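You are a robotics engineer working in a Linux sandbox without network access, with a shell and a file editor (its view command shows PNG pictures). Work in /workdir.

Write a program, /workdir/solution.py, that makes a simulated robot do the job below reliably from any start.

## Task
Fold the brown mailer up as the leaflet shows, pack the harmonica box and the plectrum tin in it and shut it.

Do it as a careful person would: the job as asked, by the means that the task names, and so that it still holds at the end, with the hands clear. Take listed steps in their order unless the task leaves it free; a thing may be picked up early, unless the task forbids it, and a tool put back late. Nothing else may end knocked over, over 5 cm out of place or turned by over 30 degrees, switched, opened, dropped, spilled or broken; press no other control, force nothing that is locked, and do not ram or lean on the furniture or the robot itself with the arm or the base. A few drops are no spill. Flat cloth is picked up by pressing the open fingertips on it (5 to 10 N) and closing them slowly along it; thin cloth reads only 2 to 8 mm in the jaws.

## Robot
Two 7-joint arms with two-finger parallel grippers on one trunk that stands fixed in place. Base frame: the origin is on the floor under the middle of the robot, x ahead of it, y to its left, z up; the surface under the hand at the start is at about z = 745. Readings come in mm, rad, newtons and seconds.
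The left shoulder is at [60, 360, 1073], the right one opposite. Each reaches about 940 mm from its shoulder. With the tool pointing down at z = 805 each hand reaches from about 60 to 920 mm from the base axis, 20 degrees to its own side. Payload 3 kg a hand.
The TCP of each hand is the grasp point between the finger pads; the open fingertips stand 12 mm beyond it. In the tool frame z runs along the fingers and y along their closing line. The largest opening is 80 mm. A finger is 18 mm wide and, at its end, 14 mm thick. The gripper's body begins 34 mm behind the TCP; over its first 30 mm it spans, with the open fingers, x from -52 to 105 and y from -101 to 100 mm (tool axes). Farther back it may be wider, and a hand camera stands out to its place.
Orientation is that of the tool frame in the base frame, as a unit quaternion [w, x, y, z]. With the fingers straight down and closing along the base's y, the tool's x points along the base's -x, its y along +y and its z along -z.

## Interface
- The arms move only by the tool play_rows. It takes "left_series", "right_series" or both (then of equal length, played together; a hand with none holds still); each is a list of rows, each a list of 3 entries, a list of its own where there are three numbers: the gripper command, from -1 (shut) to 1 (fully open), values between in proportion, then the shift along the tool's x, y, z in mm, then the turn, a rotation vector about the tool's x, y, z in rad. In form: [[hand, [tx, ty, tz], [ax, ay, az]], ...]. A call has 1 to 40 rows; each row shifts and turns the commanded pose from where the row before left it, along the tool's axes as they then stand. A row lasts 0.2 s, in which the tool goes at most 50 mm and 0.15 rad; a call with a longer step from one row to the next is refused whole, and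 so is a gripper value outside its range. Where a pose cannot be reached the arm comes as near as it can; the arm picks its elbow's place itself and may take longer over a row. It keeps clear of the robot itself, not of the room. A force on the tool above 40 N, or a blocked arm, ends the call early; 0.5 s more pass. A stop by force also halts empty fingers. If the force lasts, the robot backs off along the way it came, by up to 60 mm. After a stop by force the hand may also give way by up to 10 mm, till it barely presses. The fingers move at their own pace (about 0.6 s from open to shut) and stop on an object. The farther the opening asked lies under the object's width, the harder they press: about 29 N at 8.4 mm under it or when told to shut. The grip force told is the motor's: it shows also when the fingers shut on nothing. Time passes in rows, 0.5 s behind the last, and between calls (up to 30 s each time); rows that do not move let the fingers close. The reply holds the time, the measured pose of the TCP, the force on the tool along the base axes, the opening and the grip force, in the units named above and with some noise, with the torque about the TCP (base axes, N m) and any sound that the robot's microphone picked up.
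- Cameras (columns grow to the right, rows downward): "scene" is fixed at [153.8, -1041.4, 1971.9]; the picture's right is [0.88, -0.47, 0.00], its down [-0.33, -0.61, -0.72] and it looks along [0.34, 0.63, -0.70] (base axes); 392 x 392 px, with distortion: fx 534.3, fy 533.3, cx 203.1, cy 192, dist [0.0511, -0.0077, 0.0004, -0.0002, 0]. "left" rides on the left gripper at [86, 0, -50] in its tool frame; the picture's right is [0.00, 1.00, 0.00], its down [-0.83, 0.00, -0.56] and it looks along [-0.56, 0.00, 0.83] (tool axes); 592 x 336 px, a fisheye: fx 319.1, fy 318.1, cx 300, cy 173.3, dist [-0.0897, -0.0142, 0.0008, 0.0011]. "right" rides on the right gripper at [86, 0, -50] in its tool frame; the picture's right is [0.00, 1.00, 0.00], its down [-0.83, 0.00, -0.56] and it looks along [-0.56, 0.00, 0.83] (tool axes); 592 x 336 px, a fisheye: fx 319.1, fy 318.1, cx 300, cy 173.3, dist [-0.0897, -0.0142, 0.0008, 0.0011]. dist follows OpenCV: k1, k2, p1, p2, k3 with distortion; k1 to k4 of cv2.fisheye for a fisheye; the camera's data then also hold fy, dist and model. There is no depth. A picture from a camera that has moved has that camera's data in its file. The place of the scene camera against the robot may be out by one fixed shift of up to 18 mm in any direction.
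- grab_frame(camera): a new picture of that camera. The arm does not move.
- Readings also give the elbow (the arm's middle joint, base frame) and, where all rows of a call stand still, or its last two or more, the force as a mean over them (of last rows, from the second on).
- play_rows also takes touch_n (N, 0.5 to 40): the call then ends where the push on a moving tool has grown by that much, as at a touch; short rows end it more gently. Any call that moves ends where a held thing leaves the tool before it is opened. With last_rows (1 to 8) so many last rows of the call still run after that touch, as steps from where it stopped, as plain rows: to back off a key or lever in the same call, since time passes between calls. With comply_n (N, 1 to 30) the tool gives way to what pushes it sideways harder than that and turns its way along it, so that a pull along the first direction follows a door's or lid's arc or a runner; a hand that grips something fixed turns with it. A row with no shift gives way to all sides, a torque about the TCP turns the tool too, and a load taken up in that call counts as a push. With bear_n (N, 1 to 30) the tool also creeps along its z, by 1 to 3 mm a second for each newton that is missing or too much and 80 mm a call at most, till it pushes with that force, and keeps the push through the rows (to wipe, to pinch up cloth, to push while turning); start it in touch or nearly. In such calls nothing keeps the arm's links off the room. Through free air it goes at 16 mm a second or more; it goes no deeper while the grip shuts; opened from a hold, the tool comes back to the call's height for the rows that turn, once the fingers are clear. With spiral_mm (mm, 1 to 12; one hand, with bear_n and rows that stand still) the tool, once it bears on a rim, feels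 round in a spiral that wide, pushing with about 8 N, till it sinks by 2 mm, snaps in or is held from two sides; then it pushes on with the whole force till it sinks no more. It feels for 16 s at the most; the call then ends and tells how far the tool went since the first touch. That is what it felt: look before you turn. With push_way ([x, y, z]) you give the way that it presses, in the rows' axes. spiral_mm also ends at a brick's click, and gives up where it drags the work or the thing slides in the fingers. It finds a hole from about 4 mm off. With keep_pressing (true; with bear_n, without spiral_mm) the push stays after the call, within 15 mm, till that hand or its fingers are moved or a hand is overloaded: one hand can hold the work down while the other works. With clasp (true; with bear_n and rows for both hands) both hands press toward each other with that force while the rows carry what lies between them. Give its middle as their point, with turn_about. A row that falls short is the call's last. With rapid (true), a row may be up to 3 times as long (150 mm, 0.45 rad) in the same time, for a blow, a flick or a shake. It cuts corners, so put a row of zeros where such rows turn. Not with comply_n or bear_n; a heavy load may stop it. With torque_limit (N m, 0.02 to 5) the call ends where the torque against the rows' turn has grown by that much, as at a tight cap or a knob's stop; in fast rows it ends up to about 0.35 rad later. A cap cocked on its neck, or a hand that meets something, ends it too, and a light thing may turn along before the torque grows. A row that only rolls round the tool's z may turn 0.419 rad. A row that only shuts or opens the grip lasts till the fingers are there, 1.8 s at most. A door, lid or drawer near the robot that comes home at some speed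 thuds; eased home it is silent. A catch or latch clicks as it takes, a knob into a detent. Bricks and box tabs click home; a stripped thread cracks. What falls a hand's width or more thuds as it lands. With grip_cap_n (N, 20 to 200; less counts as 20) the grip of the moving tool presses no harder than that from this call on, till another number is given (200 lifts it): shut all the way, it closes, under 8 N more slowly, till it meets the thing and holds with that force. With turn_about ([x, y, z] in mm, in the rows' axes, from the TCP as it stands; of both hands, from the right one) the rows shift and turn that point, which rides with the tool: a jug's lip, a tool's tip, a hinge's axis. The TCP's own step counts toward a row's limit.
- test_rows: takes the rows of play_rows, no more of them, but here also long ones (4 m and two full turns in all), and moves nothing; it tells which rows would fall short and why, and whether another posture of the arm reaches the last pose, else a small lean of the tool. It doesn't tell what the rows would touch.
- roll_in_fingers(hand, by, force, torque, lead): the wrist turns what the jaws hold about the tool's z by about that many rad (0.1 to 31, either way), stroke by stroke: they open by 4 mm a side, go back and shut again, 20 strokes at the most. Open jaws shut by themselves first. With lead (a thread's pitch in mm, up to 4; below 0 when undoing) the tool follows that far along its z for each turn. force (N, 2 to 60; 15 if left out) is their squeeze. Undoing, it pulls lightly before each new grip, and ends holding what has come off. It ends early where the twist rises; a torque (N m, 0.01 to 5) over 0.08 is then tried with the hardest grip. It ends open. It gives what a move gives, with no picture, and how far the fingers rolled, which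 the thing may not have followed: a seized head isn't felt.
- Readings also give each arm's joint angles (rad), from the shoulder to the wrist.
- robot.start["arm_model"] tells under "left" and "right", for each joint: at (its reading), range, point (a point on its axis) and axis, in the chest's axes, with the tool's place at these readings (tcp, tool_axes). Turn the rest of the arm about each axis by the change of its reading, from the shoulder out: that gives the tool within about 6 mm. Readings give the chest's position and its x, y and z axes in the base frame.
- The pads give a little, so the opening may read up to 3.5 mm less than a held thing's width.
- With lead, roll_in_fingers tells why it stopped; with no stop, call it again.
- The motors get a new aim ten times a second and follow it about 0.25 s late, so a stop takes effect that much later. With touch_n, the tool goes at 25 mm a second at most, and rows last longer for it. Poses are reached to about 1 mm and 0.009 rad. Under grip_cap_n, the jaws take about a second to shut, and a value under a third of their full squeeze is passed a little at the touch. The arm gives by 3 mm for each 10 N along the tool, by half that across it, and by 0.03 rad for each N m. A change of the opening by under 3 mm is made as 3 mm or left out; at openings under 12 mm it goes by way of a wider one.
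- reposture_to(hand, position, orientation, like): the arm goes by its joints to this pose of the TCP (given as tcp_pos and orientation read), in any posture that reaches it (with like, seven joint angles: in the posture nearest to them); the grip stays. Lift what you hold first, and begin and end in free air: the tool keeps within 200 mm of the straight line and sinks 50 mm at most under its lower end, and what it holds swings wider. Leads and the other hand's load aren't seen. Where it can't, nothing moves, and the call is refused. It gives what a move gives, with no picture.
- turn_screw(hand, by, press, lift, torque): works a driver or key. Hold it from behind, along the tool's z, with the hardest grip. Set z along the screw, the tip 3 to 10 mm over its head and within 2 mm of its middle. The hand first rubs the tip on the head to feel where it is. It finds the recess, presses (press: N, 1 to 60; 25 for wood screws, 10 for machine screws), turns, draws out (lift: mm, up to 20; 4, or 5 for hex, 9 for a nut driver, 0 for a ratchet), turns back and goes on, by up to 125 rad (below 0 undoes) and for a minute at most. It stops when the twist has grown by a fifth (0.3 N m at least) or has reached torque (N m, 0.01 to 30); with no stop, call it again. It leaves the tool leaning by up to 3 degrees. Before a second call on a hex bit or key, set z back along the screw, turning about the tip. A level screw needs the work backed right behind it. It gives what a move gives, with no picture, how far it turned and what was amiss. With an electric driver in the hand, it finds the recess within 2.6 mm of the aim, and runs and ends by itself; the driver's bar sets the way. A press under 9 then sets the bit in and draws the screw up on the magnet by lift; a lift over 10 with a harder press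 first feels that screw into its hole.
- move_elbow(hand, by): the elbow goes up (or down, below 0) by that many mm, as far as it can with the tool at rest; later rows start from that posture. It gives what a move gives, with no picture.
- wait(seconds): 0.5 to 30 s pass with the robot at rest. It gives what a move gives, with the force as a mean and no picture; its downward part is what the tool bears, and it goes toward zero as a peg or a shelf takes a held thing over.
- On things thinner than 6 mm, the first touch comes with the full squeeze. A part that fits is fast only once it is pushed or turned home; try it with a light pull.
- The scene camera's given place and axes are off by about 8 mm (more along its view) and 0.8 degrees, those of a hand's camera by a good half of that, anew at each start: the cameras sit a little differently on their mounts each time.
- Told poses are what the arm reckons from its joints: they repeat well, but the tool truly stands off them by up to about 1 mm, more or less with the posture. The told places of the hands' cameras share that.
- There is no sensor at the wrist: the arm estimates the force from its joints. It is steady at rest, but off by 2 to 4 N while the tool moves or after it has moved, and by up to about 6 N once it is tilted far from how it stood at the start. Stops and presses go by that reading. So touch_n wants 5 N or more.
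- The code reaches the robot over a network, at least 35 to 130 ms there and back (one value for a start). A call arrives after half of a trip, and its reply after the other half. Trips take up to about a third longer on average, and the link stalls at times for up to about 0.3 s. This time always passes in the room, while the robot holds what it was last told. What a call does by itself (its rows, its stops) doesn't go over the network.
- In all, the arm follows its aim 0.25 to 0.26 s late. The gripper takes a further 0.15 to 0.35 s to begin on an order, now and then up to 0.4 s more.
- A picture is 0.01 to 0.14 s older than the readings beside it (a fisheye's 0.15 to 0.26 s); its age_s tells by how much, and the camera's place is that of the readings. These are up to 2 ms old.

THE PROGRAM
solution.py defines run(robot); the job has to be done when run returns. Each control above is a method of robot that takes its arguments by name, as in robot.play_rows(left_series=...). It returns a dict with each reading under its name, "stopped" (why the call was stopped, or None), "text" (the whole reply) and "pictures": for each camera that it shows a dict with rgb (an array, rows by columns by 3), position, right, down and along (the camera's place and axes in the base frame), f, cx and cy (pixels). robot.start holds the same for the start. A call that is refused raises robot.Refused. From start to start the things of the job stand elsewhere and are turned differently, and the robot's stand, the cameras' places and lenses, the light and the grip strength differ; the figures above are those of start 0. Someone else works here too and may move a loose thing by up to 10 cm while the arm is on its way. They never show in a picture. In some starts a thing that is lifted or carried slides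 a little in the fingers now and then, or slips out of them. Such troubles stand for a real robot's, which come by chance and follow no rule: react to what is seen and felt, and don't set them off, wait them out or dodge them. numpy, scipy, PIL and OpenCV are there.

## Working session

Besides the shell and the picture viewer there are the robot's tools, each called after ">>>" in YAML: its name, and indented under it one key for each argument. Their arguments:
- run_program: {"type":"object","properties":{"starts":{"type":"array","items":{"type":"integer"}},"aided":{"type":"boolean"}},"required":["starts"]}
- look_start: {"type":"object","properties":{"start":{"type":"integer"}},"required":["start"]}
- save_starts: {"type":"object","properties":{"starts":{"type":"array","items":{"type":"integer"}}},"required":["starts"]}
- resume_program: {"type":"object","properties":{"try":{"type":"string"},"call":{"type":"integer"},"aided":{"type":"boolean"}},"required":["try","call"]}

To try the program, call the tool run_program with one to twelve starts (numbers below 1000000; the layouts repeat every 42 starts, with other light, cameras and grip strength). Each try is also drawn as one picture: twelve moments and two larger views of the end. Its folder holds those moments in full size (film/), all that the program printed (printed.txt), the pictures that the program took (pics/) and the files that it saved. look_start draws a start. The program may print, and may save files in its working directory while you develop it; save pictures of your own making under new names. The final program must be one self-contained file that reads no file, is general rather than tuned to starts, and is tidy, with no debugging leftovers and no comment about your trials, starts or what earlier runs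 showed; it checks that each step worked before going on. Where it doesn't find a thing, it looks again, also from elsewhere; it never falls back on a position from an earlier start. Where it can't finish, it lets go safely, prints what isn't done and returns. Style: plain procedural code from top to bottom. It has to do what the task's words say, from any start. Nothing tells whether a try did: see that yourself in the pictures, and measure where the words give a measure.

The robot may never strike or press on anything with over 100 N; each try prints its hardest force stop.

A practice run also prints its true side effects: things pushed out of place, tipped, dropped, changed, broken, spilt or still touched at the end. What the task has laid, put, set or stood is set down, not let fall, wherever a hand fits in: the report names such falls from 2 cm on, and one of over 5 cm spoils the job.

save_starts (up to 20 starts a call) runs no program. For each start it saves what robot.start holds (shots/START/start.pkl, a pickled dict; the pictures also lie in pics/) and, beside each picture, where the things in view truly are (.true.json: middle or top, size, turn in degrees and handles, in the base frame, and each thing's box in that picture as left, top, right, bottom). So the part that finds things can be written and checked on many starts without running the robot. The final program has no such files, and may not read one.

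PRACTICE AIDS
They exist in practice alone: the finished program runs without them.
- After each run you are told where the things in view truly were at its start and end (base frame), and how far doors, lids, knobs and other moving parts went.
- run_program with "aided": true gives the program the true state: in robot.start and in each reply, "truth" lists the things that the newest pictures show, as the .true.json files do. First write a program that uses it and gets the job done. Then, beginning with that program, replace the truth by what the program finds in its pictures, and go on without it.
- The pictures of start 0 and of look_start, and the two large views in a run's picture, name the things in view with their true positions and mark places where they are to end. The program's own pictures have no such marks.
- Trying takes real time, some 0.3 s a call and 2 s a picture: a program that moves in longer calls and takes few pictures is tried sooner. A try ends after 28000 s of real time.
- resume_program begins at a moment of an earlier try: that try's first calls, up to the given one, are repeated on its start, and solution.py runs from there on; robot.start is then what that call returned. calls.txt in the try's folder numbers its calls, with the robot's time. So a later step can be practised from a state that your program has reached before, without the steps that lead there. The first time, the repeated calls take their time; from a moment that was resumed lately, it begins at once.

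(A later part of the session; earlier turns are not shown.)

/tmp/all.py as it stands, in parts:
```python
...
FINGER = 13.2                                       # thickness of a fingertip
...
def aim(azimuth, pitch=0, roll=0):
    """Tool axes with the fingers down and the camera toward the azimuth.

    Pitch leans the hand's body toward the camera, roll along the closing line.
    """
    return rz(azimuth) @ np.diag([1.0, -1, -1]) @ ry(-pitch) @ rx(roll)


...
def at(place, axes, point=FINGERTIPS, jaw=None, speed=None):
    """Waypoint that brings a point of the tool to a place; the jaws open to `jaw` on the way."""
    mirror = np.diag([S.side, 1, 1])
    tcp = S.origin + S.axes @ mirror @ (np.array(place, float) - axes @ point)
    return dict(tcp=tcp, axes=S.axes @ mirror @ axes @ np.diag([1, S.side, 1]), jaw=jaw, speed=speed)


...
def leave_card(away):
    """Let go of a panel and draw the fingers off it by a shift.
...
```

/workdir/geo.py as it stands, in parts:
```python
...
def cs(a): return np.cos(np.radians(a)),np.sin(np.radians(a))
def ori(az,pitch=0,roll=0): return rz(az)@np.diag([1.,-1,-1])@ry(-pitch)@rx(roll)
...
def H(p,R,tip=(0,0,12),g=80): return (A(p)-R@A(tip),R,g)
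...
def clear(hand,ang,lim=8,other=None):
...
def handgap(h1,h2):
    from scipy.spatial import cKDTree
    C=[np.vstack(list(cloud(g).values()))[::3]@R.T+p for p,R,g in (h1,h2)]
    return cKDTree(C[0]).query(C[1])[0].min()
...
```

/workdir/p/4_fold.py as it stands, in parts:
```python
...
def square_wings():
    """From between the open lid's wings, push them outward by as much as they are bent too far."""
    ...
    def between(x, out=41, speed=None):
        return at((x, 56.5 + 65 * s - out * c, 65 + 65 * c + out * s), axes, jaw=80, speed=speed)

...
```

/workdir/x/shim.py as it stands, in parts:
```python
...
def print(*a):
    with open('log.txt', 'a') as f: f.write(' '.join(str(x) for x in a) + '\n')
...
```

```bash
cd /workdir; grep -n -A16 "def square_wings" p/4_fold.py; python3 - <<'E'
from geo import *
base=dict(F=90,B=90,T=54)
for s in 'lr': base.update({s+'fe':90,s+'be':90,s+'o':90,s+'t':90,s+'i':90})
hold=H((-87,-10,66.5),ori(0,-70),(-8.8,0,12),60)
for pitch in (30,22,15,10):
  for out in (41,44):
    r=[]
    for Lb in (-45,-54):
        c,s=cs(-Lb); y,z=56.5+68*s-out*c,65+68*c+out*s
        hand=H((-(72-53.2),y,z),ori(-90,pitch)); r.append('gap %.0f'%handgap(hand,hold))
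        for dl in (-5,5):
            r.append({k[0]+k[1]:round(float(v),1) for k,v in clear(hand,dict(base,L=Lb+dl,rw=103,lw=93),6).items()})
    print(pitch,out,*r)
E
```

```text
413:def square_wings():
414-    """From between the open lid's wings, push them outward by as much as they are bent too far."""
415-    c, s = cos_sin(-lid_angle())
416-    axes, apart = aim(-90, 30), 72 - 40 - FINGER
417-
418-    def between(x, out=41, speed=None):
419-        return at((x, 56.5 + 65 * s - out * c, 65 + 65 * c + out * s), axes, jaw=80, speed=speed)
420-
421-    move([at((80, 10, 220), aim(-60, 15), jaw=80), between(0, 100), between(0, speed=100)], rest=1)
422-    for side in (1, -1):
423-        move(between(side * apart), speed=30, rest=2)
424-    move([between(0), between(0, 100), at((120, 20, 240), aim(-45))])
425-    S.mailer.update({hand + " wing": 94 for hand in HANDS})
426-
427-
30 41 gap 2 {'tip+lw': 0.7} {'tip+lw': 0.7, 'fl+lw': -1.3} gap 7 {'tip+lw': 0.8} {'tip+lw': 0.7, 'fl+lw': -1.3}
30 44 gap 1 {'tip+lw': 0.7} {'tip+lw': 0.7, 'fl+lw': 0.3} gap 7 {'tip+lw': 0.8} {'tip+lw': 0.7, 'fl+lw': 1.2}
22 41 gap 10 {'tip+lw': 0.7} {'tip+lw': 0.7, 'fl+lw': -1.3} gap 18 {'tip+lw': 0.7} {'tip+lw': 0.7, 'fl+lw': -1.2}
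22 44 gap 8 {'tip+lw': 0.7} {'tip+lw': 0.7, 'fl+lw': -0.0} gap 17 {'tip+lw': 0.7} {'tip+lw': 0.7, 'fl+lw': 0.5}
15 41 gap 18 {'tip+lw': 0.7} {'tip+lw': 0.7, 'fl+lw': -1.3, 'boxT': 2.2} gap 28 {'tip+lw': 0.7} {'tip+lw': 0.7, 'fl+lw': -1.3}
15 44 gap 16 {'tip+lw': 0.7} {'tip+lw': 0.7, 'fl+lw': -0.0, 'boxT': 4.8} gap 27 {'tip+lw': 0.7} {'tip+lw': 0.7, 'fl+lw': -0.1}
10 41 gap 24 {'tip+lw': 0.7, 'fl+lw': 5.1} {'tip+lw': 0.7, 'fl+lw': -1.2, 'boxT': -0.8} gap 35 {'tip+lw': 0.7} {'tip+lw': 0.7, 'fl+lw': -1.2}
10 44 gap 22 {'tip+lw': 0.7} {'tip+lw': 0.8, 'fl+lw': -0.0, 'boxT': 0.4} gap 33 {'tip+lw': 0.7} {'tip+lw': 0.7, 'fl+lw': -0.1}
```

```bash
cd /workdir; python3 - <<'E'
def sub(f,a,b):
    s=open(f).read(); assert s.count(a)==1,(f,a,s.count(a)); open(f,'w').write(s.replace(a,b))
sub('p/4_fold.py','axes, apart = aim(-90, 30), 72 - 40 - FINGER','axes, apart = aim(-90, 18), 72 - 40 - FINGER')
sub('p/4_fold.py','def between(x, out=41, speed=None):\n        return at((x, 56.5 + 65 * s - out * c, 65 + 65 * c + out * s)','def between(x, out=44, speed=None):\n        return at((x, 56.5 + 67 * s - out * c, 65 + 67 * c + out * s)')
E
./mk; python3 dry.py 1 3 | grep -v "park\|push" | cut -c1-300
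```

```text
## 1 330 375 [np.int64(480), np.int64(0), -90]
The mailer is folded, packed and shut.
  446s roll_inner_wall:1204 hands=5.53@11; roll_inner_wall:1207 hands=5.35@0
## 3 280 475 [456, np.int64(95), -90]
The mailer is folded, packed and shut.
  473s roll_inner_wall:1204 hands=5.53@11; roll_inner_wall:1207 hands=5.35@0
```

>>> run_program:
  starts: [421,459,461,423,430,432,433,434,435,436,437,438]
  aided: true

```text
start 421: the program ran to its end; ended at 559 s after 246 calls; force stops 0; side effects: none; picture: runs/059_start421/film.png
truly, at the start (base frame, mm): brown mailer middle [513.0, 23.0, 746.0], turned -100.0 degrees; harmonica box middle [676.0, 212.0, 756.0], turned 70.0 degrees; brown mailer inside top [517.0, 22.0, 748.0], turned -100.0 degrees; plectrum tin middle [613.0, -250.0, 754.0], turned 87.0 degrees; brown mailer right inner wall middle [480.0, -163.0, 747.0], turned to -0.0 degrees (shut 90.0, open 0.0); brown mailer right wall top middle [486.0, -130.0, 746.0], turned to -0.0 degrees (shut 90.0, open 0.0); brown mailer right back ear middle [579.0, -101.0, 746.0], turned to 0.0 degrees (shut 90.0, open 0.0); brown mailer right lid wing middle [667.0, -107.0, 747.0], turned to 0.0 degrees (shut 90.0, open 0.0); brown mailer right outer wall middle [492.0, -95.0, 746.0], turned to -0.0 degrees (shut 90.0, open 0.0); brown mailer left inner wall middle [546.0, 209.0, 746.0], turned to 0.0 degrees (shut 90.0, open 0.0); brown mailer left wall top middle [540.0, 175.0, 746.0], turned to 0.0 degrees (shut 90.0, open 0.0); brown mailer left front ear middle [447.0, 146.0, 746.0], turned to -0.0 degrees (shut 90.0, open 0.0); brown mailer left outer wall middle [534.0, 141.0, 746.0], turned to -0.0 degrees (shut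 90.0, open 0.0); reel table middle [515.0, -470.0, 752.0], turned -90.0 degrees; brown mailer right front ear middle [408.0, -70.0, 747.0], turned to -0.0 degrees (shut 90.0, open 0.0); brown mailer left back ear middle [618.0, 116.0, 746.0], turned to 0.0 degrees (shut 90.0, open 0.0)
truly, at the end (base frame, mm): brown mailer right wall top middle [481.0, -88.0, 810.0], turned to 87.7 degrees (shut 90.0, open 0.0); brown mailer left wall top middle [481.0, 82.0, 810.0], turned to 88.1 degrees (shut 90.0, open 0.0); brown mailer right outer wall middle [481.0, -91.0, 778.0], turned to 89.6 degrees (shut 90.0, open 0.0); brown mailer right inner wall middle [481.0, -84.0, 779.0], turned to 91.7 degrees (shut 90.0, open 0.0); brown mailer right lid wing middle [482.0, -74.0, 786.0], turned to 103.2 degrees (shut 90.0, open 0.0); brown mailer left outer wall middle [481.0, 86.0, 778.0], turned to 89.6 degrees (shut 90.0, open 0.0); brown mailer left lid wing middle [482.0, 69.0, 786.0], turned to 103.2 degrees (shut 90.0, open 0.0); brown mailer left front ear middle [449.0, 82.0, 777.0], turned to 89.5 degrees (shut 90.0, open 0.0); brown mailer left inner wall middle [481.0, 79.0, 779.0], turned to 91.2 degrees (shut 90.0, open 0.0); reel nut middle [440.0, -455.0, 752.0], turned -90.0 degrees; reel table middle [515.0, -470.0, 752.0], turned -90.0 degrees; brown mailer lid middle [482.0, -3.0, 809.0], turned to 89.7 degrees (shut 90.0, open 0.0); brown mailer tuck flap middle [427.0, -3.0, 780.0], turned to 89.9 degrees (shut 90.0, open 0.0); brown mailer front wall middle [424.0, -3.0, 778.0], turned to 89.2 degrees (shut 90.0, open 0.0); brown mailer back wall middle [537.0, -3.0, 778.0], turned to 90.9 degrees (shut 90.0, open 0.0); playback head middle [390.0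, -535.0, 765.0], turned -90.0 degrees
truly, parts that move: brown mailer right inner wall turns from 90 (shut) to 0 (open) degrees: -0 at the start, -0.9 to 118.1 on the way, 91.7 at the end; brown mailer right wall top turns from 90 (shut) to 0 (open) degrees: -0 at the start, -1.2 to 88.9 on the way, 87.7 at the end; brown mailer right back ear turns from 90 (shut) to 0 (open) degrees: 0 at the start, -0.8 to 171 on the way, 89.5 at the end; brown mailer right lid wing turns from 90 (shut) to 0 (open) degrees: 0 at the start, 0 to 172 on the way, 103.2 at the end; brown mailer right outer wall turns from 90 (shut) to 0 (open) degrees: -0 at the start, -3.5 to 90.4 on the way, 89.6 at the end; brown mailer left inner wall turns from 90 (shut) to 0 (open) degrees: 0 at the start, -0.4 to 110.4 on the way, 91.2 at the end; brown mailer left wall top turns from 90 (shut) to 0 (open) degrees: 0 at the start, -0.6 to 99.2 on the way, 88.1 at the end; brown mailer left front ear turns from 90 (shut) to 0 (open) degrees: -0 at the start, -0 to 154.7 on the way, 89.5 at the end

start 459: the program ran to its end; ended at 627 s after 284 calls; force stops 1, the hardest at 40 N; side effects: none; picture: runs/059_start459/film.png
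truly, at the start (base frame, mm): brown mailer middle [442.0, -113.0, 746.0], turned -89.0 degrees; harmonica box middle [641.0, 246.0, 756.0], turned 41.0 degrees; brown mailer inside top [446.0, -113.0, 748.0], turned -89.0 degrees; plectrum tin middle [765.0, -233.0, 754.0], turned 1.0 degrees; brown mailer left inner wall middle [438.0, 76.0, 746.0], turned to 0.0 degrees (shut 90.0, open 0.0); brown mailer right inner wall middle [445.0, -302.0, 746.0], turned to 0.0 degrees (shut 90.0, open 0.0); brown mailer right wall top middle [445.0, -268.0, 746.0], turned to 0.0 degrees (shut 90.0, open 0.0); brown mailer left wall top middle [439.0, 42.0, 746.0], turned to 0.0 degrees (shut 90.0, open 0.0); brown mailer right outer wall middle [444.0, -233.0, 746.0], turned to -0.0 degrees (shut 90.0, open 0.0); brown mailer right back ear middle [530.0, -221.0, 746.0], turned to 0.0 degrees (shut 90.0, open 0.0); brown mailer left back ear middle [526.0, -1.0, 746.0], turned to 0.0 degrees (shut 90.0, open 0.0); brown mailer left outer wall middle [439.0, 7.0, 746.0], turned to -0.0 degrees (shut 90.0, open 0.0); brown mailer right front ear middle [357.0, -224.0, 746.0], turned to -0.0 degrees (shut 90.0, open 0.0); brown mailer right lid wing middle [618.0, -210.0, 746.0], turned to 0.0 degrees (shut 90.0, open 0.0); brown mailer left lid wing middle [614.0, -9.0, 746.0], turned to 0.0 degrees (shut 90.0, open 0.0); reel table middle [465.0, -470.0, 752.0], turned -90.0 degrees
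truly, at the end (base frame, mm): brown mailer right wall top middle [455.0, -149.0, 810.0], turned to 87.2 degrees (shut 90.0, open 0.0); reel nut middle [390.0, -455.0, 752.0], turned -90.0 degrees; brown mailer left wall top middle [471.0, 20.0, 809.0], turned to 93.9 degrees (shut 90.0, open 0.0); reel table middle [465.0, -470.0, 752.0], turned -90.0 degrees; brown mailer right outer wall middle [455.0, -153.0, 778.0], turned to 89.6 degrees (shut 90.0, open 0.0); brown mailer right inner wall middle [455.0, -146.0, 779.0], turned to 92.1 degrees (shut 90.0, open 0.0); brown mailer right lid wing middle [457.0, -136.0, 786.0], turned to 103.3 degrees (shut 90.0, open 0.0); brown mailer left outer wall middle [472.0, 23.0, 778.0], turned to 89.6 degrees (shut 90.0, open 0.0); brown mailer left lid wing middle [471.0, 7.0, 786.0], turned to 103.3 degrees (shut 90.0, open 0.0); brown mailer left inner wall middle [471.0, 16.0, 778.0], turned to 85.4 degrees (shut 90.0, open 0.0); brown mailer lid middle [464.0, -65.0, 808.0], turned to 90.0 degrees (shut 90.0, open 0.0); playback head middle [340.0, -535.0, 765.0], turned -90.0 degrees; roller cap middle [410.0, -550.0, 751.0], turned -90.0 degrees; guide roller middle [475.0, -550.0, 754.0], turned -90.0 degrees; brown mailer tuck flap middle [410.0, -59.0, 779.0], turned to 89.6 degrees (shut 90.0, open 0.0); brown mailer front wall middle [407.0, -59.0, 778.0], turned to 89.2 degrees (shut 90.0, open 0.0)
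truly, parts that move: brown mailer left inner wall turns from 90 (shut) to 0 (open) degrees: 0 at the start, -1.2 to 108.7 on the way, 85.4 at the end; brown mailer right inner wall turns from 90 (shut) to 0 (open) degrees: 0 at the start, -0.8 to 111.3 on the way, 92.1 at the end; brown mailer right wall top turns from 90 (shut) to 0 (open) degrees: 0 at the start, -0.9 to 88.5 on the way, 87.2 at the end; brown mailer left wall top turns from 90 (shut) to 0 (open) degrees: 0 at the start, -1.4 to 99.2 on the way, 93.9 at the end; brown mailer right outer wall turns from 90 (shut) to 0 (open) degrees: -0 at the start, -2.8 to 90.4 on the way, 89.6 at the end; brown mailer right back ear turns from 90 (shut) to 0 (open) degrees: 0 at the start, -0.9 to 169.3 on the way, 89.5 at the end; brown mailer left back ear turns from 90 (shut) to 0 (open) degrees: 0 at the start, -0.9 to 170.2 on the way, 89.5 at the end; brown mailer left outer wall turns from 90 (shut) to 0 (open) degrees: -0 at the start, -2.6 to 90.4 on the way, 89.6 at the end

start 461: the program ran to its end; ended at 370 s after 162 calls; force stops 0; side effects: band mailer front is still touched; band mailer left back ear is still touched; picture: runs/059_start461/film.png
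truly, at the start (base frame, mm): brown mailer middle [454.0, -134.0, 746.0], turned -98.0 degrees; harmonica box middle [606.0, 133.0, 756.0], turned 47.0 degrees; brown mailer inside top [458.0, -134.0, 748.0], turned -98.0 degrees; plectrum tin middle [629.0, -355.0, 754.0], turned 94.0 degrees; brown mailer left inner wall middle [481.0, 54.0, 746.0], turned to 0.0 degrees (shut 90.0, open 0.0); brown mailer left wall top middle [476.0, 20.0, 746.0], turned to 0.0 degrees (shut 90.0, open 0.0); brown mailer left outer wall middle [471.0, -15.0, 746.0], turned to -0.0 degrees (shut 90.0, open 0.0); brown mailer right inner wall middle [428.0, -321.0, 746.0], turned to 0.0 degrees (shut 90.0, open 0.0); brown mailer left back ear middle [555.0, -37.0, 746.0], turned to 0.0 degrees (shut 90.0, open 0.0); brown mailer left front ear middle [384.0, -13.0, 746.0], turned to -0.0 degrees (shut 90.0, open 0.0); brown mailer right wall top middle [433.0, -287.0, 746.0], turned to 0.0 degrees (shut 90.0, open 0.0); brown mailer right outer wall middle [437.0, -252.0, 746.0], turned to -0.0 degrees (shut 90.0, open 0.0); brown mailer right back ear middle [525.0, -255.0, 746.0], turned to 0.0 degrees (shut 90.0, open 0.0); brown mailer right front ear middle [353.0, -230.0, 746.0], turned to -0.0 degrees (shut 90.0, open 0.0); brown mailer left lid wing middle [641.0, -59.0, 746.0], turned to 0.0 degrees (shut 90.0, open 0.0); reel nut middle [390.0, -505.0, 752.0], turned -90.0 degrees
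truly, at the end (base frame, mm): brown mailer middle [460.0, -30.0, 747.0], turned -88.0 degrees; harmonica box middle [624.0, 193.0, 756.0], turned -90.0 degrees; brown mailer inside top [464.0, -29.0, 748.0], turned -88.0 degrees; plectrum tin middle [629.0, -355.0, 754.0], turned 94.0 degrees; brown mailer left front ear middle [426.0, 59.0, 777.0], turned to 79.2 degrees (shut 90.0, open 0.0); brown mailer front wall middle [403.0, -31.0, 778.0], turned to 90.2 degrees (shut 90.0, open 0.0); brown mailer left outer wall middle [457.0, 90.0, 747.0], turned to 0.7 degrees (shut 90.0, open 0.0); brown mailer left back ear middle [503.0, 58.0, 784.0], turned to 87.5 degrees (shut 90.0, open 0.0); brown mailer left wall top middle [456.0, 125.0, 747.0], turned to -0.1 degrees (shut 90.0, open 0.0); brown mailer left inner wall middle [455.0, 159.0, 748.0], turned to 0.1 degrees (shut 90.0, open 0.0); brown mailer right wall top middle [463.0, -157.0, 799.0], turned to 39.6 degrees (shut 90.0, open 0.0); brown mailer back wall middle [529.0, -28.0, 776.0], turned to 66.7 degrees (shut 90.0, open 0.0); brown mailer right inner wall middle [463.0, -128.0, 813.0], turned to 69.4 degrees (shut 90.0, open 0.0); brown mailer right front ear middle [431.0, -117.0, 777.0], turned to 86.8 degrees (shut 90.0, open 0.0); brown mailer right lid wing middle [566.0, -127.0, 855.0], turned to 0.0 degrees (shut 90.0, open 0.0); brown mailer right outer wall middle [463.0, -138.0, 771.0], turned to 51.5 degrees (shut 90.0, open 0.0)
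truly, parts that move: brown mailer left inner wall turns from 90 (shut) to 0 (open) degrees: 0 at the start, 0 to 0.2 on the way, 0.1 at the end; brown mailer left wall top turns from 90 (shut) to 0 (open) degrees: 0 at the start, -0.1 to 0 on the way, -0.1 at the end; brown mailer left outer wall turns from 90 (shut) to 0 (open) degrees: -0 at the start, -0.2 to 14.5 on the way, 0.7 at the end; brown mailer right inner wall turns from 90 (shut) to 0 (open) degrees: 0 at the start, -0.2 to 120 on the way, 69.4 at the end; brown mailer left back ear turns from 90 (shut) to 0 (open) degrees: 0 at the start, -0.8 to 169.9 on the way, 87.5 at the end; brown mailer left front ear turns from 90 (shut) to 0 (open) degrees: -0 at the start, -0 to 155.3 on the way, 79.2 at the end; brown mailer right wall top turns from 90 (shut) to 0 (open) degrees: 0 at the start, -0.4 to 72.9 on the way, 39.6 at the end; brown mailer right outer wall turns from 90 (shut) to 0 (open) degrees: -0 at the start, -1.9 to 90.5 on the way, 51.5 at the end

start 423: the program ran to its end; ended at 443 s after 195 calls; force stops 0; side effects: band mailer front is still touched; band mailer left back ear is still touched; picture: runs/059_start423/film.png
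truly, at the start (base frame, mm): brown mailer middle [449.0, 72.0, 746.0], turned -65.0 degrees; harmonica box middle [575.0, 368.0, 756.0], turned -69.0 degrees; brown mailer inside top [453.0, 74.0, 748.0], turned -65.0 degrees; plectrum tin middle [693.0, -99.0, 754.0], turned -31.0 degrees; brown mailer left lid wing middle [564.0, 238.0, 746.0], turned to 0.0 degrees (shut 90.0, open 0.0); brown mailer left back ear middle [481.0, 209.0, 746.0], turned to 0.0 degrees (shut 90.0, open 0.0); brown mailer left inner wall middle [368.0, 243.0, 746.0], turned to 0.0 degrees (shut 90.0, open 0.0); brown mailer left wall top middle [383.0, 212.0, 746.0], turned to 0.0 degrees (shut 90.0, open 0.0); brown mailer left outer wall middle [398.0, 181.0, 746.0], turned to -0.0 degrees (shut 90.0, open 0.0); brown mailer lid middle [607.0, 147.0, 746.0], turned to -0.0 degrees (shut 90.0, open 0.0); brown mailer right inner wall middle [530.0, -99.0, 746.0], turned to 0.0 degrees (shut 90.0, open 0.0); brown mailer back wall middle [529.0, 110.0, 746.0], turned to -0.0 degrees (shut 90.0, open 0.0); brown mailer tuck flap middle [682.0, 182.0, 746.0], turned to -0.0 degrees (shut 90.0, open 0.0); brown mailer right wall top middle [515.0, -68.0, 746.0], turned to 0.0 degrees (shut 90.0, open 0.0); brown mailer right outer wall middle [500.0, -36.0, 746.0], turned to -0.0 degrees (shut 90.0, open 0.0); brown mailer left front ear middle [324.0, 135.0, 746.0], turned to -0.0 degrees (shut 90.0, open 0.0)
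truly, at the end (base frame, mm): brown mailer middle [465.0, 101.0, 747.0], turned -90.0 degrees; harmonica box middle [624.0, 366.0, 756.0], turned -90.0 degrees; brown mailer inside top [469.0, 101.0, 748.0], turned -90.0 degrees; plectrum tin middle [632.0, -187.0, 754.0], turned 90.0 degrees; brown mailer left front ear middle [433.0, 191.0, 777.0], turned to 78.5 degrees (shut 90.0, open 0.0); brown mailer front wall middle [409.0, 101.0, 778.0], turned to 90.1 degrees (shut 90.0, open 0.0); brown mailer left outer wall middle [465.0, 221.0, 747.0], turned to 0.7 degrees (shut 90.0, open 0.0); brown mailer left back ear middle [509.0, 185.0, 784.0], turned to 91.7 degrees (shut 90.0, open 0.0); brown mailer left wall top middle [465.0, 256.0, 747.0], turned to -0.0 degrees (shut 90.0, open 0.0); brown mailer right wall top middle [465.0, -27.0, 799.0], turned to 39.7 degrees (shut 90.0, open 0.0); brown mailer left inner wall middle [465.0, 290.0, 748.0], turned to 0.1 degrees (shut 90.0, open 0.0); brown mailer back wall middle [533.0, 101.0, 776.0], turned to 68.9 degrees (shut 90.0, open 0.0); brown mailer right inner wall middle [465.0, 3.0, 813.0], turned to 69.4 degrees (shut 90.0, open 0.0); brown mailer right front ear middle [434.0, 15.0, 777.0], turned to 86.8 degrees (shut 90.0, open 0.0); brown mailer right lid wing middle [564.0, 1.0, 857.0], turned to 0.0 degrees (shut 90.0, open 0.0); brown mailer right outer wall middle [465.0, -7.0, 771.0], turned to 51.4 degrees (shut 90.0, open 0.0)
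truly, parts that move: brown mailer left lid wing turns from 90 (shut) to 0 (open) degrees: 0 at the start, 0 to 0 on the way, 0 at the end; brown mailer left back ear turns from 90 (shut) to 0 (open) degrees: 0 at the start, -0.9 to 172 on the way, 91.7 at the end; brown mailer left inner wall turns from 90 (shut) to 0 (open) degrees: 0 at the start, 0 to 1.1 on the way, 0.1 at the end; brown mailer left wall top turns from 90 (shut) to 0 (open) degrees: 0 at the start, -0.1 to 0.6 on the way, -0 at the end; brown mailer left outer wall turns from 90 (shut) to 0 (open) degrees: -0 at the start, -1.7 to 14.7 on the way, 0.7 at the end; brown mailer lid turns from 90 (shut) to 0 (open) degrees: -0 at the start, -3 to 10.3 on the way, 1.2 at the end; brown mailer right inner wall turns from 90 (shut) to 0 (open) degrees: 0 at the start, -0.7 to 121.2 on the way, 69.4 at the end; brown mailer back wall turns from 90 (shut) to 0 (open) degrees: -0 at the start, -4.2 to 134.9 on the way, 68.9 at the end

start 430: the program ran to its end; ended at 591 s after 262 calls; force stops 0; side effects: none; picture: runs/059_start430/film.png
truly, at the start (base frame, mm): brown mailer middle [578.0, -31.0, 746.0], turned -97.0 degrees; harmonica box middle [758.0, 193.0, 756.0], turned 110.0 degrees; brown mailer inside top [582.0, -31.0, 748.0], turned -97.0 degrees; plectrum tin middle [680.0, -277.0, 754.0], turned -81.0 degrees; brown mailer right inner wall middle [556.0, -219.0, 746.0], turned to 0.0 degrees (shut 90.0, open 0.0); brown mailer right wall top middle [560.0, -185.0, 746.0], turned to 0.0 degrees (shut 90.0, open 0.0); brown mailer right outer wall middle [564.0, -150.0, 746.0], turned to -0.0 degrees (shut 90.0, open 0.0); brown mailer right back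 ear middle [651.0, -150.0, 746.0], turned to 0.0 degrees (shut 90.0, open 0.0); brown mailer left inner wall middle [600.0, 157.0, 746.0], turned to 0.0 degrees (shut 90.0, open 0.0); brown mailer left wall top middle [596.0, 123.0, 746.0], turned to 0.0 degrees (shut 90.0, open 0.0); brown mailer left outer wall middle [592.0, 88.0, 746.0], turned to -0.0 degrees (shut 90.0, open 0.0); brown mailer right front ear middle [479.0, -130.0, 746.0], turned to -0.0 degrees (shut 90.0, open 0.0); brown mailer right lid wing middle [740.0, -151.0, 746.0], turned to 0.0 degrees (shut 90.0, open 0.0); brown mailer left back ear middle [677.0, 68.0, 746.0], turned to 0.0 degrees (shut 90.0, open 0.0); reel table middle [565.0, -470.0, 752.0], turned -90.0 degrees; brown mailer left front ear middle [504.0, 88.0, 746.0], turned to -0.0 degrees (shut 90.0, open 0.0)
truly, at the end (base frame, mm): brown mailer right wall top middle [489.0, -82.0, 810.0], turned to 87.6 degrees (shut 90.0, open 0.0); brown mailer left wall top middle [493.0, 89.0, 809.0], turned to 93.8 degrees (shut 90.0, open 0.0); brown mailer right outer wall middle [489.0, -85.0, 778.0], turned to 89.6 degrees (shut 90.0, open 0.0); brown mailer right inner wall middle [489.0, -78.0, 779.0], turned to 91.8 degrees (shut 90.0, open 0.0); brown mailer right lid wing middle [490.0, -68.0, 785.0], turned to 103.2 degrees (shut 90.0, open 0.0); brown mailer left outer wall middle [493.0, 92.0, 778.0], turned to 89.6 degrees (shut 90.0, open 0.0); brown mailer left lid wing middle [494.0, 75.0, 785.0], turned to 103.3 degrees (shut 90.0, open 0.0); brown mailer left inner wall middle [493.0, 85.0, 778.0], turned to 85.5 degrees (shut 90.0, open 0.0); reel nut middle [490.0, -455.0, 752.0], turned -90.0 degrees; brown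 mailer lid middle [492.0, 4.0, 808.0], turned to 90.6 degrees (shut 90.0, open 0.0); reel table middle [565.0, -470.0, 752.0], turned -90.0 degrees; brown mailer tuck flap middle [437.0, 5.0, 779.0], turned to 88.9 degrees (shut 90.0, open 0.0); brown mailer front wall middle [434.0, 5.0, 778.0], turned to 89.2 degrees (shut 90.0, open 0.0); brown mailer back wall middle [547.0, 2.0, 778.0], turned to 90.9 degrees (shut 90.0, open 0.0); playback head middle [440.0, -535.0, 765.0], turned -90.0 degrees; roller cap middle [510.0, -550.0, 751.0], turned -90.0 degrees
truly, parts that move: brown mailer right inner wall turns from 90 (shut) to 0 (open) degrees: 0 at the start, -0.4 to 118.4 on the way, 91.8 at the end; brown mailer right wall top turns from 90 (shut) to 0 (open) degrees: 0 at the start, -0.5 to 88.8 on the way, 87.6 at the end; brown mailer right outer wall turns from 90 (shut) to 0 (open) degrees: -0 at the start, -2.4 to 90.4 on the way, 89.6 at the end; brown mailer right back ear turns from 90 (shut) to 0 (open) degrees: 0 at the start, -1.1 to 172 on the way, 89.5 at the end; brown mailer left inner wall turns from 90 (shut) to 0 (open) degrees: 0 at the start, -0.6 to 106.4 on the way, 85.5 at the end; brown mailer left wall top turns from 90 (shut) to 0 (open) degrees: 0 at the start, -0.8 to 99.3 on the way, 93.8 at the end; brown mailer left outer wall turns from 90 (shut) to 0 (open) degrees: -0 at the start, -2.9 to 90.4 on the way, 89.6 at the end; brown mailer right front ear turns from 90 (shut) to 0 (open) degrees: -0 at the start, -0 to 151 on the way, 89.5 at the end

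start 432: the program ran to its end; ended at 386 s after 166 calls; force stops 0; side effects: band mailer front is still touched; band mailer left back ear is still touched; picture: runs/059_start432/film.png
truly, at the start (base frame, mm): brown mailer middle [510.0, 62.0, 746.0], turned -74.0 degrees; harmonica box middle [712.0, 370.0, 756.0], turned -117.0 degrees; brown mailer inside top [514.0, 64.0, 748.0], turned -74.0 degrees; plectrum tin middle [675.0, -204.0, 754.0], turned 63.0 degrees; brown mailer left inner wall middle [458.0, 244.0, 746.0], turned to 0.0 degrees (shut 90.0, open 0.0); brown mailer left wall top middle [468.0, 211.0, 746.0], turned to 0.0 degrees (shut 90.0, open 0.0); brown mailer left back ear middle [563.0, 192.0, 746.0], turned to 0.0 degrees (shut 90.0, open 0.0); brown mailer left outer wall middle [477.0, 178.0, 746.0], turned to -0.0 degrees (shut 90.0, open 0.0); brown mailer left lid wing middle [651.0, 207.0, 746.0], turned to 0.0 degrees (shut 90.0, open 0.0); brown mailer right inner wall middle [562.0, -119.0, 746.0], turned to 0.0 degrees (shut 90.0, open 0.0); brown mailer right wall top middle [553.0, -86.0, 746.0], turned to 0.0 degrees (shut 90.0, open 0.0); brown mailer right back ear middle [624.0, -20.0, 746.0], turned to 0.0 degrees (shut 90.0, open 0.0); brown mailer left front ear middle [397.0, 144.0, 746.0], turned to -0.0 degrees (shut 90.0, open 0.0); brown mailer right outer wall middle [543.0, -53.0, 746.0], turned to -0.0 degrees (shut 90.0, open 0.0); brown mailer right lid wing middle [706.0, 14.0, 746.0], turned to 0.0 degrees (shut 90.0, open 0.0); brown mailer back wall middle [595.0, 87.0, 746.0], turned to -0.0 degrees (shut 90.0, open 0.0)
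truly, at the end (base frame, mm): brown mailer middle [480.0, 50.0, 747.0], turned -90.0 degrees; harmonica box middle [712.0, 370.0, 756.0], turned -117.0 degrees; brown mailer inside top [484.0, 50.0, 748.0], turned -90.0 degrees; plectrum tin middle [648.0, -236.0, 754.0], turned 90.0 degrees; brown mailer left front ear middle [448.0, 139.0, 777.0], turned to 80.6 degrees (shut 90.0, open 0.0); brown mailer front wall middle [424.0, 50.0, 778.0], turned to 89.7 degrees (shut 90.0, open 0.0); brown mailer left outer wall middle [480.0, 170.0, 747.0], turned to 0.6 degrees (shut 90.0, open 0.0); brown mailer left back ear middle [524.0, 136.0, 784.0], turned to 88.7 degrees (shut 90.0, open 0.0); brown mailer left wall top middle [480.0, 205.0, 747.0], turned to -0.1 degrees (shut 90.0, open 0.0); brown mailer left inner wall middle [480.0, 239.0, 748.0], turned to 0.1 degrees (shut 90.0, open 0.0); brown mailer right wall top middle [481.0, -78.0, 799.0], turned to 40.2 degrees (shut 90.0, open 0.0); brown mailer back wall middle [548.0, 50.0, 776.0], turned to 68.3 degrees (shut 90.0, open 0.0); brown mailer right inner wall middle [481.0, -48.0, 813.0], turned to 69.3 degrees (shut 90.0, open 0.0); brown mailer right front ear middle [449.0, -36.0, 777.0], turned to 86.4 degrees (shut 90.0, open 0.0); brown mailer right lid wing middle [581.0, -50.0, 856.0], turned to 0.0 degrees (shut 90.0, open 0.0); brown mailer right outer wall middle [480.0, -58.0, 772.0], turned to 51.2 degrees (shut 90.0, open 0.0)
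truly, parts that move: brown mailer left inner wall turns from 90 (shut) to 0 (open) degrees: 0 at the start, 0 to 0.2 on the way, 0.1 at the end; brown mailer left wall top turns from 90 (shut) to 0 (open) degrees: 0 at the start, -0.1 to 0.1 on the way, -0.1 at the end; brown mailer left back ear turns from 90 (shut) to 0 (open) degrees: 0 at the start, -1.2 to 172 on the way, 88.7 at the end; brown mailer left outer wall turns from 90 (shut) to 0 (open) degrees: -0 at the start, -0.2 to 14.6 on the way, 0.6 at the end; brown mailer left lid wing turns from 90 (shut) to 0 (open) degrees: 0 at the start, 0 to 0 on the way, 0 at the end; brown mailer right inner wall turns from 90 (shut) to 0 (open) degrees: 0 at the start, -0.7 to 119.1 on the way, 69.3 at the end; brown mailer right wall top turns from 90 (shut) to 0 (open) degrees: 0 at the start, -0.9 to 76.9 on the way, 40.2 at the end; brown mailer right back ear turns from 90 (shut) to 0 (open) degrees: 0 at the start, -1.2 to 172 on the way, 89.3 at the end

start 433: the program ran to its end; ended at 394 s after 179 calls; force stops 0; side effects: band mailer front is still touched; band mailer left back ear is still touched; picture: runs/059_start433/film.png
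truly, at the start (base frame, mm): brown mailer middle [510.0, -28.0, 746.0], turned -76.0 degrees; harmonica box middle [726.0, 166.0, 756.0], turned 172.0 degrees; brown mailer inside top [514.0, -27.0, 748.0], turned -76.0 degrees; plectrum tin middle [589.0, -330.0, 754.0], turned 67.0 degrees; brown mailer right inner wall middle [555.0, -212.0, 746.0], turned to 0.0 degrees (shut 90.0, open 0.0); brown mailer right wall top middle [547.0, -179.0, 746.0], turned to 0.0 degrees (shut 90.0, open 0.0); brown mailer right front ear middle [452.0, -156.0, 746.0], turned to -0.0 degrees (shut 90.0, open 0.0); brown mailer right outer wall middle [538.0, -145.0, 746.0], turned to -0.0 degrees (shut 90.0, open 0.0); brown mailer left wall top middle [473.0, 122.0, 746.0], turned to 0.0 degrees (shut 90.0, open 0.0); brown mailer left outer wall middle [481.0, 88.0, 746.0], turned to -0.0 degrees (shut 90.0, open 0.0); brown mailer left back ear middle [568.0, 99.0, 746.0], turned to 0.0 degrees (shut 90.0, open 0.0); brown mailer left inner wall middle [465.0, 155.0, 746.0], turned to 0.0 degrees (shut 90.0, open 0.0); brown mailer right back ear middle [620.0, -115.0, 746.0], turned to 0.0 degrees (shut 90.0, open 0.0); brown mailer left front ear middle [399.0, 58.0, 746.0], turned to -0.0 degrees (shut 90.0, open 0.0); brown mailer left lid wing middle [656.0, 111.0, 746.0], turned to 0.0 degrees (shut 90.0, open 0.0); brown mailer front wall middle [425.0, -49.0, 746.0], turned to 0.0 degrees (shut 90.0, open 0.0)
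truly, at the end (base frame, mm): brown mailer middle [484.0, 0.0, 746.0], turned -91.0 degrees; harmonica box middle [640.0, 221.0, 756.0], turned 90.0 degrees; brown mailer inside top [488.0, 0.0, 748.0], turned -91.0 degrees; plectrum tin middle [648.0, -328.0, 754.0], turned 90.0 degrees; brown mailer left front ear middle [453.0, 90.0, 777.0], turned to 79.1 degrees (shut 90.0, open 0.0); brown mailer front wall middle [427.0, 1.0, 778.0], turned to 89.9 degrees (shut 90.0, open 0.0); brown mailer left outer wall middle [486.0, 120.0, 747.0], turned to 0.5 degrees (shut 90.0, open 0.0); brown mailer left back ear middle [529.0, 85.0, 784.0], turned to 88.7 degrees (shut 90.0, open 0.0); brown mailer left wall top middle [486.0, 155.0, 747.0], turned to -0.1 degrees (shut 90.0, open 0.0); brown mailer left inner wall middle [486.0, 189.0, 747.0], turned to 0.1 degrees (shut 90.0, open 0.0); brown mailer right wall top middle [482.0, -128.0, 799.0], turned to 39.5 degrees (shut 90.0, open 0.0); brown mailer back wall middle [552.0, -1.0, 776.0], turned to 69.0 degrees (shut 90.0, open 0.0); brown mailer right inner wall middle [482.0, -98.0, 813.0], turned to 69.2 degrees (shut 90.0, open 0.0); brown mailer right front ear middle [451.0, -86.0, 777.0], turned to 86.6 degrees (shut 90.0, open 0.0); brown mailer right lid wing middle [581.0, -102.0, 857.0], turned to 0.0 degrees (shut 90.0, open 0.0); brown mailer right outer wall middle [482.0, -108.0, 771.0], turned to 51.3 degrees (shut 90.0, open 0.0)
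truly, parts that move: brown mailer right inner wall turns from 90 (shut) to 0 (open) degrees: 0 at the start, -1.2 to 120.1 on the way, 69.2 at the end; brown mailer right wall top turns from 90 (shut) to 0 (open) degrees: 0 at the start, -1.4 to 76 on the way, 39.5 at the end; brown mailer right front ear turns from 90 (shut) to 0 (open) degrees: -0 at the start, -0 to 153.1 on the way, 86.6 at the end; brown mailer right outer wall turns from 90 (shut) to 0 (open) degrees: -0 at the start, -3.2 to 90.6 on the way, 51.3 at the end; brown mailer left wall top turns from 90 (shut) to 0 (open) degrees: 0 at the start, -0.1 to 0.3 on the way, -0.1 at the end; brown mailer left outer wall turns from 90 (shut) to 0 (open) degrees: -0 at the start, -0.9 to 14.8 on the way, 0.5 at the end; brown mailer left back ear turns from 90 (shut) to 0 (open) degrees: 0 at the start, -0.7 to 172 on the way, 88.7 at the end; brown mailer left inner wall turns from 90 (shut) to 0 (open) degrees: 0 at the start, 0 to 0.6 on the way, 0.1 at the end

start 434: the program ran to its end; ended at 647 s after 281 calls; force stops 1, the hardest at 40 N; side effects: none; picture: runs/059_start434/film.png
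truly, at the start (base frame, mm): brown mailer middle [531.0, 37.0, 746.0], turned 16.0 degrees; harmonica box middle [697.0, 264.0, 756.0], turned -143.0 degrees; brown mailer inside top [529.0, 41.0, 748.0], turned 16.0 degrees; plectrum tin middle [675.0, -249.0, 754.0], turned 20.0 degrees; brown mailer right lid wing middle [577.0, 233.0, 746.0], turned to 0.0 degrees (shut 90.0, open 0.0); brown mailer right back ear middle [612.0, 151.0, 746.0], turned to 0.0 degrees (shut 90.0, open 0.0); brown mailer lid middle [481.0, 204.0, 746.0], turned to -0.0 degrees (shut 90.0, open 0.0); brown mailer back wall middle [506.0, 122.0, 746.0], turned to -0.0 degrees (shut 90.0, open 0.0); brown mailer tuck flap middle [458.0, 284.0, 746.0], turned to -0.0 degrees (shut 90.0, open 0.0); brown mailer right outer wall middle [646.0, 71.0, 746.0], turned to -0.0 degrees (shut 90.0, open 0.0); brown mailer right wall top middle [679.0, 81.0, 746.0], turned to 0.0 degrees (shut 90.0, open 0.0); brown mailer right inner wall middle [712.0, 90.0, 746.0], turned to 0.0 degrees (shut 90.0, open 0.0); reel table middle [515.0, -420.0, 752.0], turned -90.0 degrees; brown mailer left lid wing middle [385.0, 176.0, 746.0], turned to 0.0 degrees (shut 90.0, open 0.0); empty reel middle [640.0, -452.0, 750.0], turned -90.0 degrees; brown mailer left back ear middle [401.0, 89.0, 746.0], turned to 0.0 degrees (shut 90.0, open 0.0)
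truly, at the end (base frame, mm): brown mailer middle [485.0, 2.0, 746.0], turned -92.0 degrees; brown mailer right wall top middle [481.0, -83.0, 810.0], turned to 82.1 degrees (shut 90.0, open 0.0); brown mailer left wall top middle [488.0, 87.0, 809.0], turned to 93.8 degrees (shut 90.0, open 0.0); reel nut middle [440.0, -405.0, 752.0], turned -90.0 degrees; brown mailer right outer wall middle [481.0, -86.0, 778.0], turned to 89.6 degrees (shut 90.0, open 0.0); brown mailer right inner wall middle [481.0, -79.0, 779.0], turned to 97.2 degrees (shut 90.0, open 0.0); brown mailer right lid wing middle [482.0, -69.0, 786.0], turned to 103.3 degrees (shut 90.0, open 0.0); reel table middle [515.0, -420.0, 752.0], turned -90.0 degrees; brown mailer left outer wall middle [488.0, 91.0, 778.0], turned to 89.6 degrees (shut 90.0, open 0.0); brown mailer left lid wing middle [488.0, 74.0, 786.0], turned to 103.3 degrees (shut 90.0, open 0.0); brown mailer left inner wall middle [488.0, 84.0, 778.0], turned to 85.5 degrees (shut 90.0, open 0.0); brown mailer lid middle [485.0, 2.0, 808.0], turned to 90.3 degrees (shut 90.0, open 0.0); playback head middle [390.0, -485.0, 765.0], turned -90.0 degrees; brown mailer tuck flap middle [431.0, 4.0, 779.0], turned to 89.3 degrees (shut 90.0, open 0.0); brown mailer front wall middle [428.0, 5.0, 778.0], turned to 89.4 degrees (shut 90.0, open 0.0); roller cap middle [460.0, -500.0, 751.0], turned -90.0 degrees
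truly, parts that move: brown mailer right lid wing turns from 90 (shut) to 0 (open) degrees: 0 at the start, 0 to 172 on the way, 103.3 at the end; brown mailer right back ear turns from 90 (shut) to 0 (open) degrees: 0 at the start, -0.8 to 170.9 on the way, 89.5 at the end; brown mailer lid turns from 90 (shut) to 0 (open) degrees: -0 at the start, -105.2 to 90.3 on the way, 90.3 at the end; brown mailer back wall turns from 90 (shut) to 0 (open) degrees: -0 at the start, -3.4 to 135 on the way, 90.9 at the end; brown mailer tuck flap turns from 90 (shut) to 0 (open) degrees: -0 at the start, -3 to 109.2 on the way, 89.3 at the end; brown mailer right outer wall turns from 90 (shut) to 0 (open) degrees: -0 at the start, -1.9 to 90.4 on the way, 89.6 at the end; brown mailer right wall top turns from 90 (shut) to 0 (open) degrees: 0 at the start, -0.2 to 82.2 on the way, 82.1 at the end; brown mailer right inner wall turns from 90 (shut) to 0 (open) degrees: 0 at the start, 0 to 118 on the way, 97.2 at the end

start 435: the program ran to its end; ended at 566 s after 245 calls; force stops 0; side effects: none; picture: runs/059_start435/film.png
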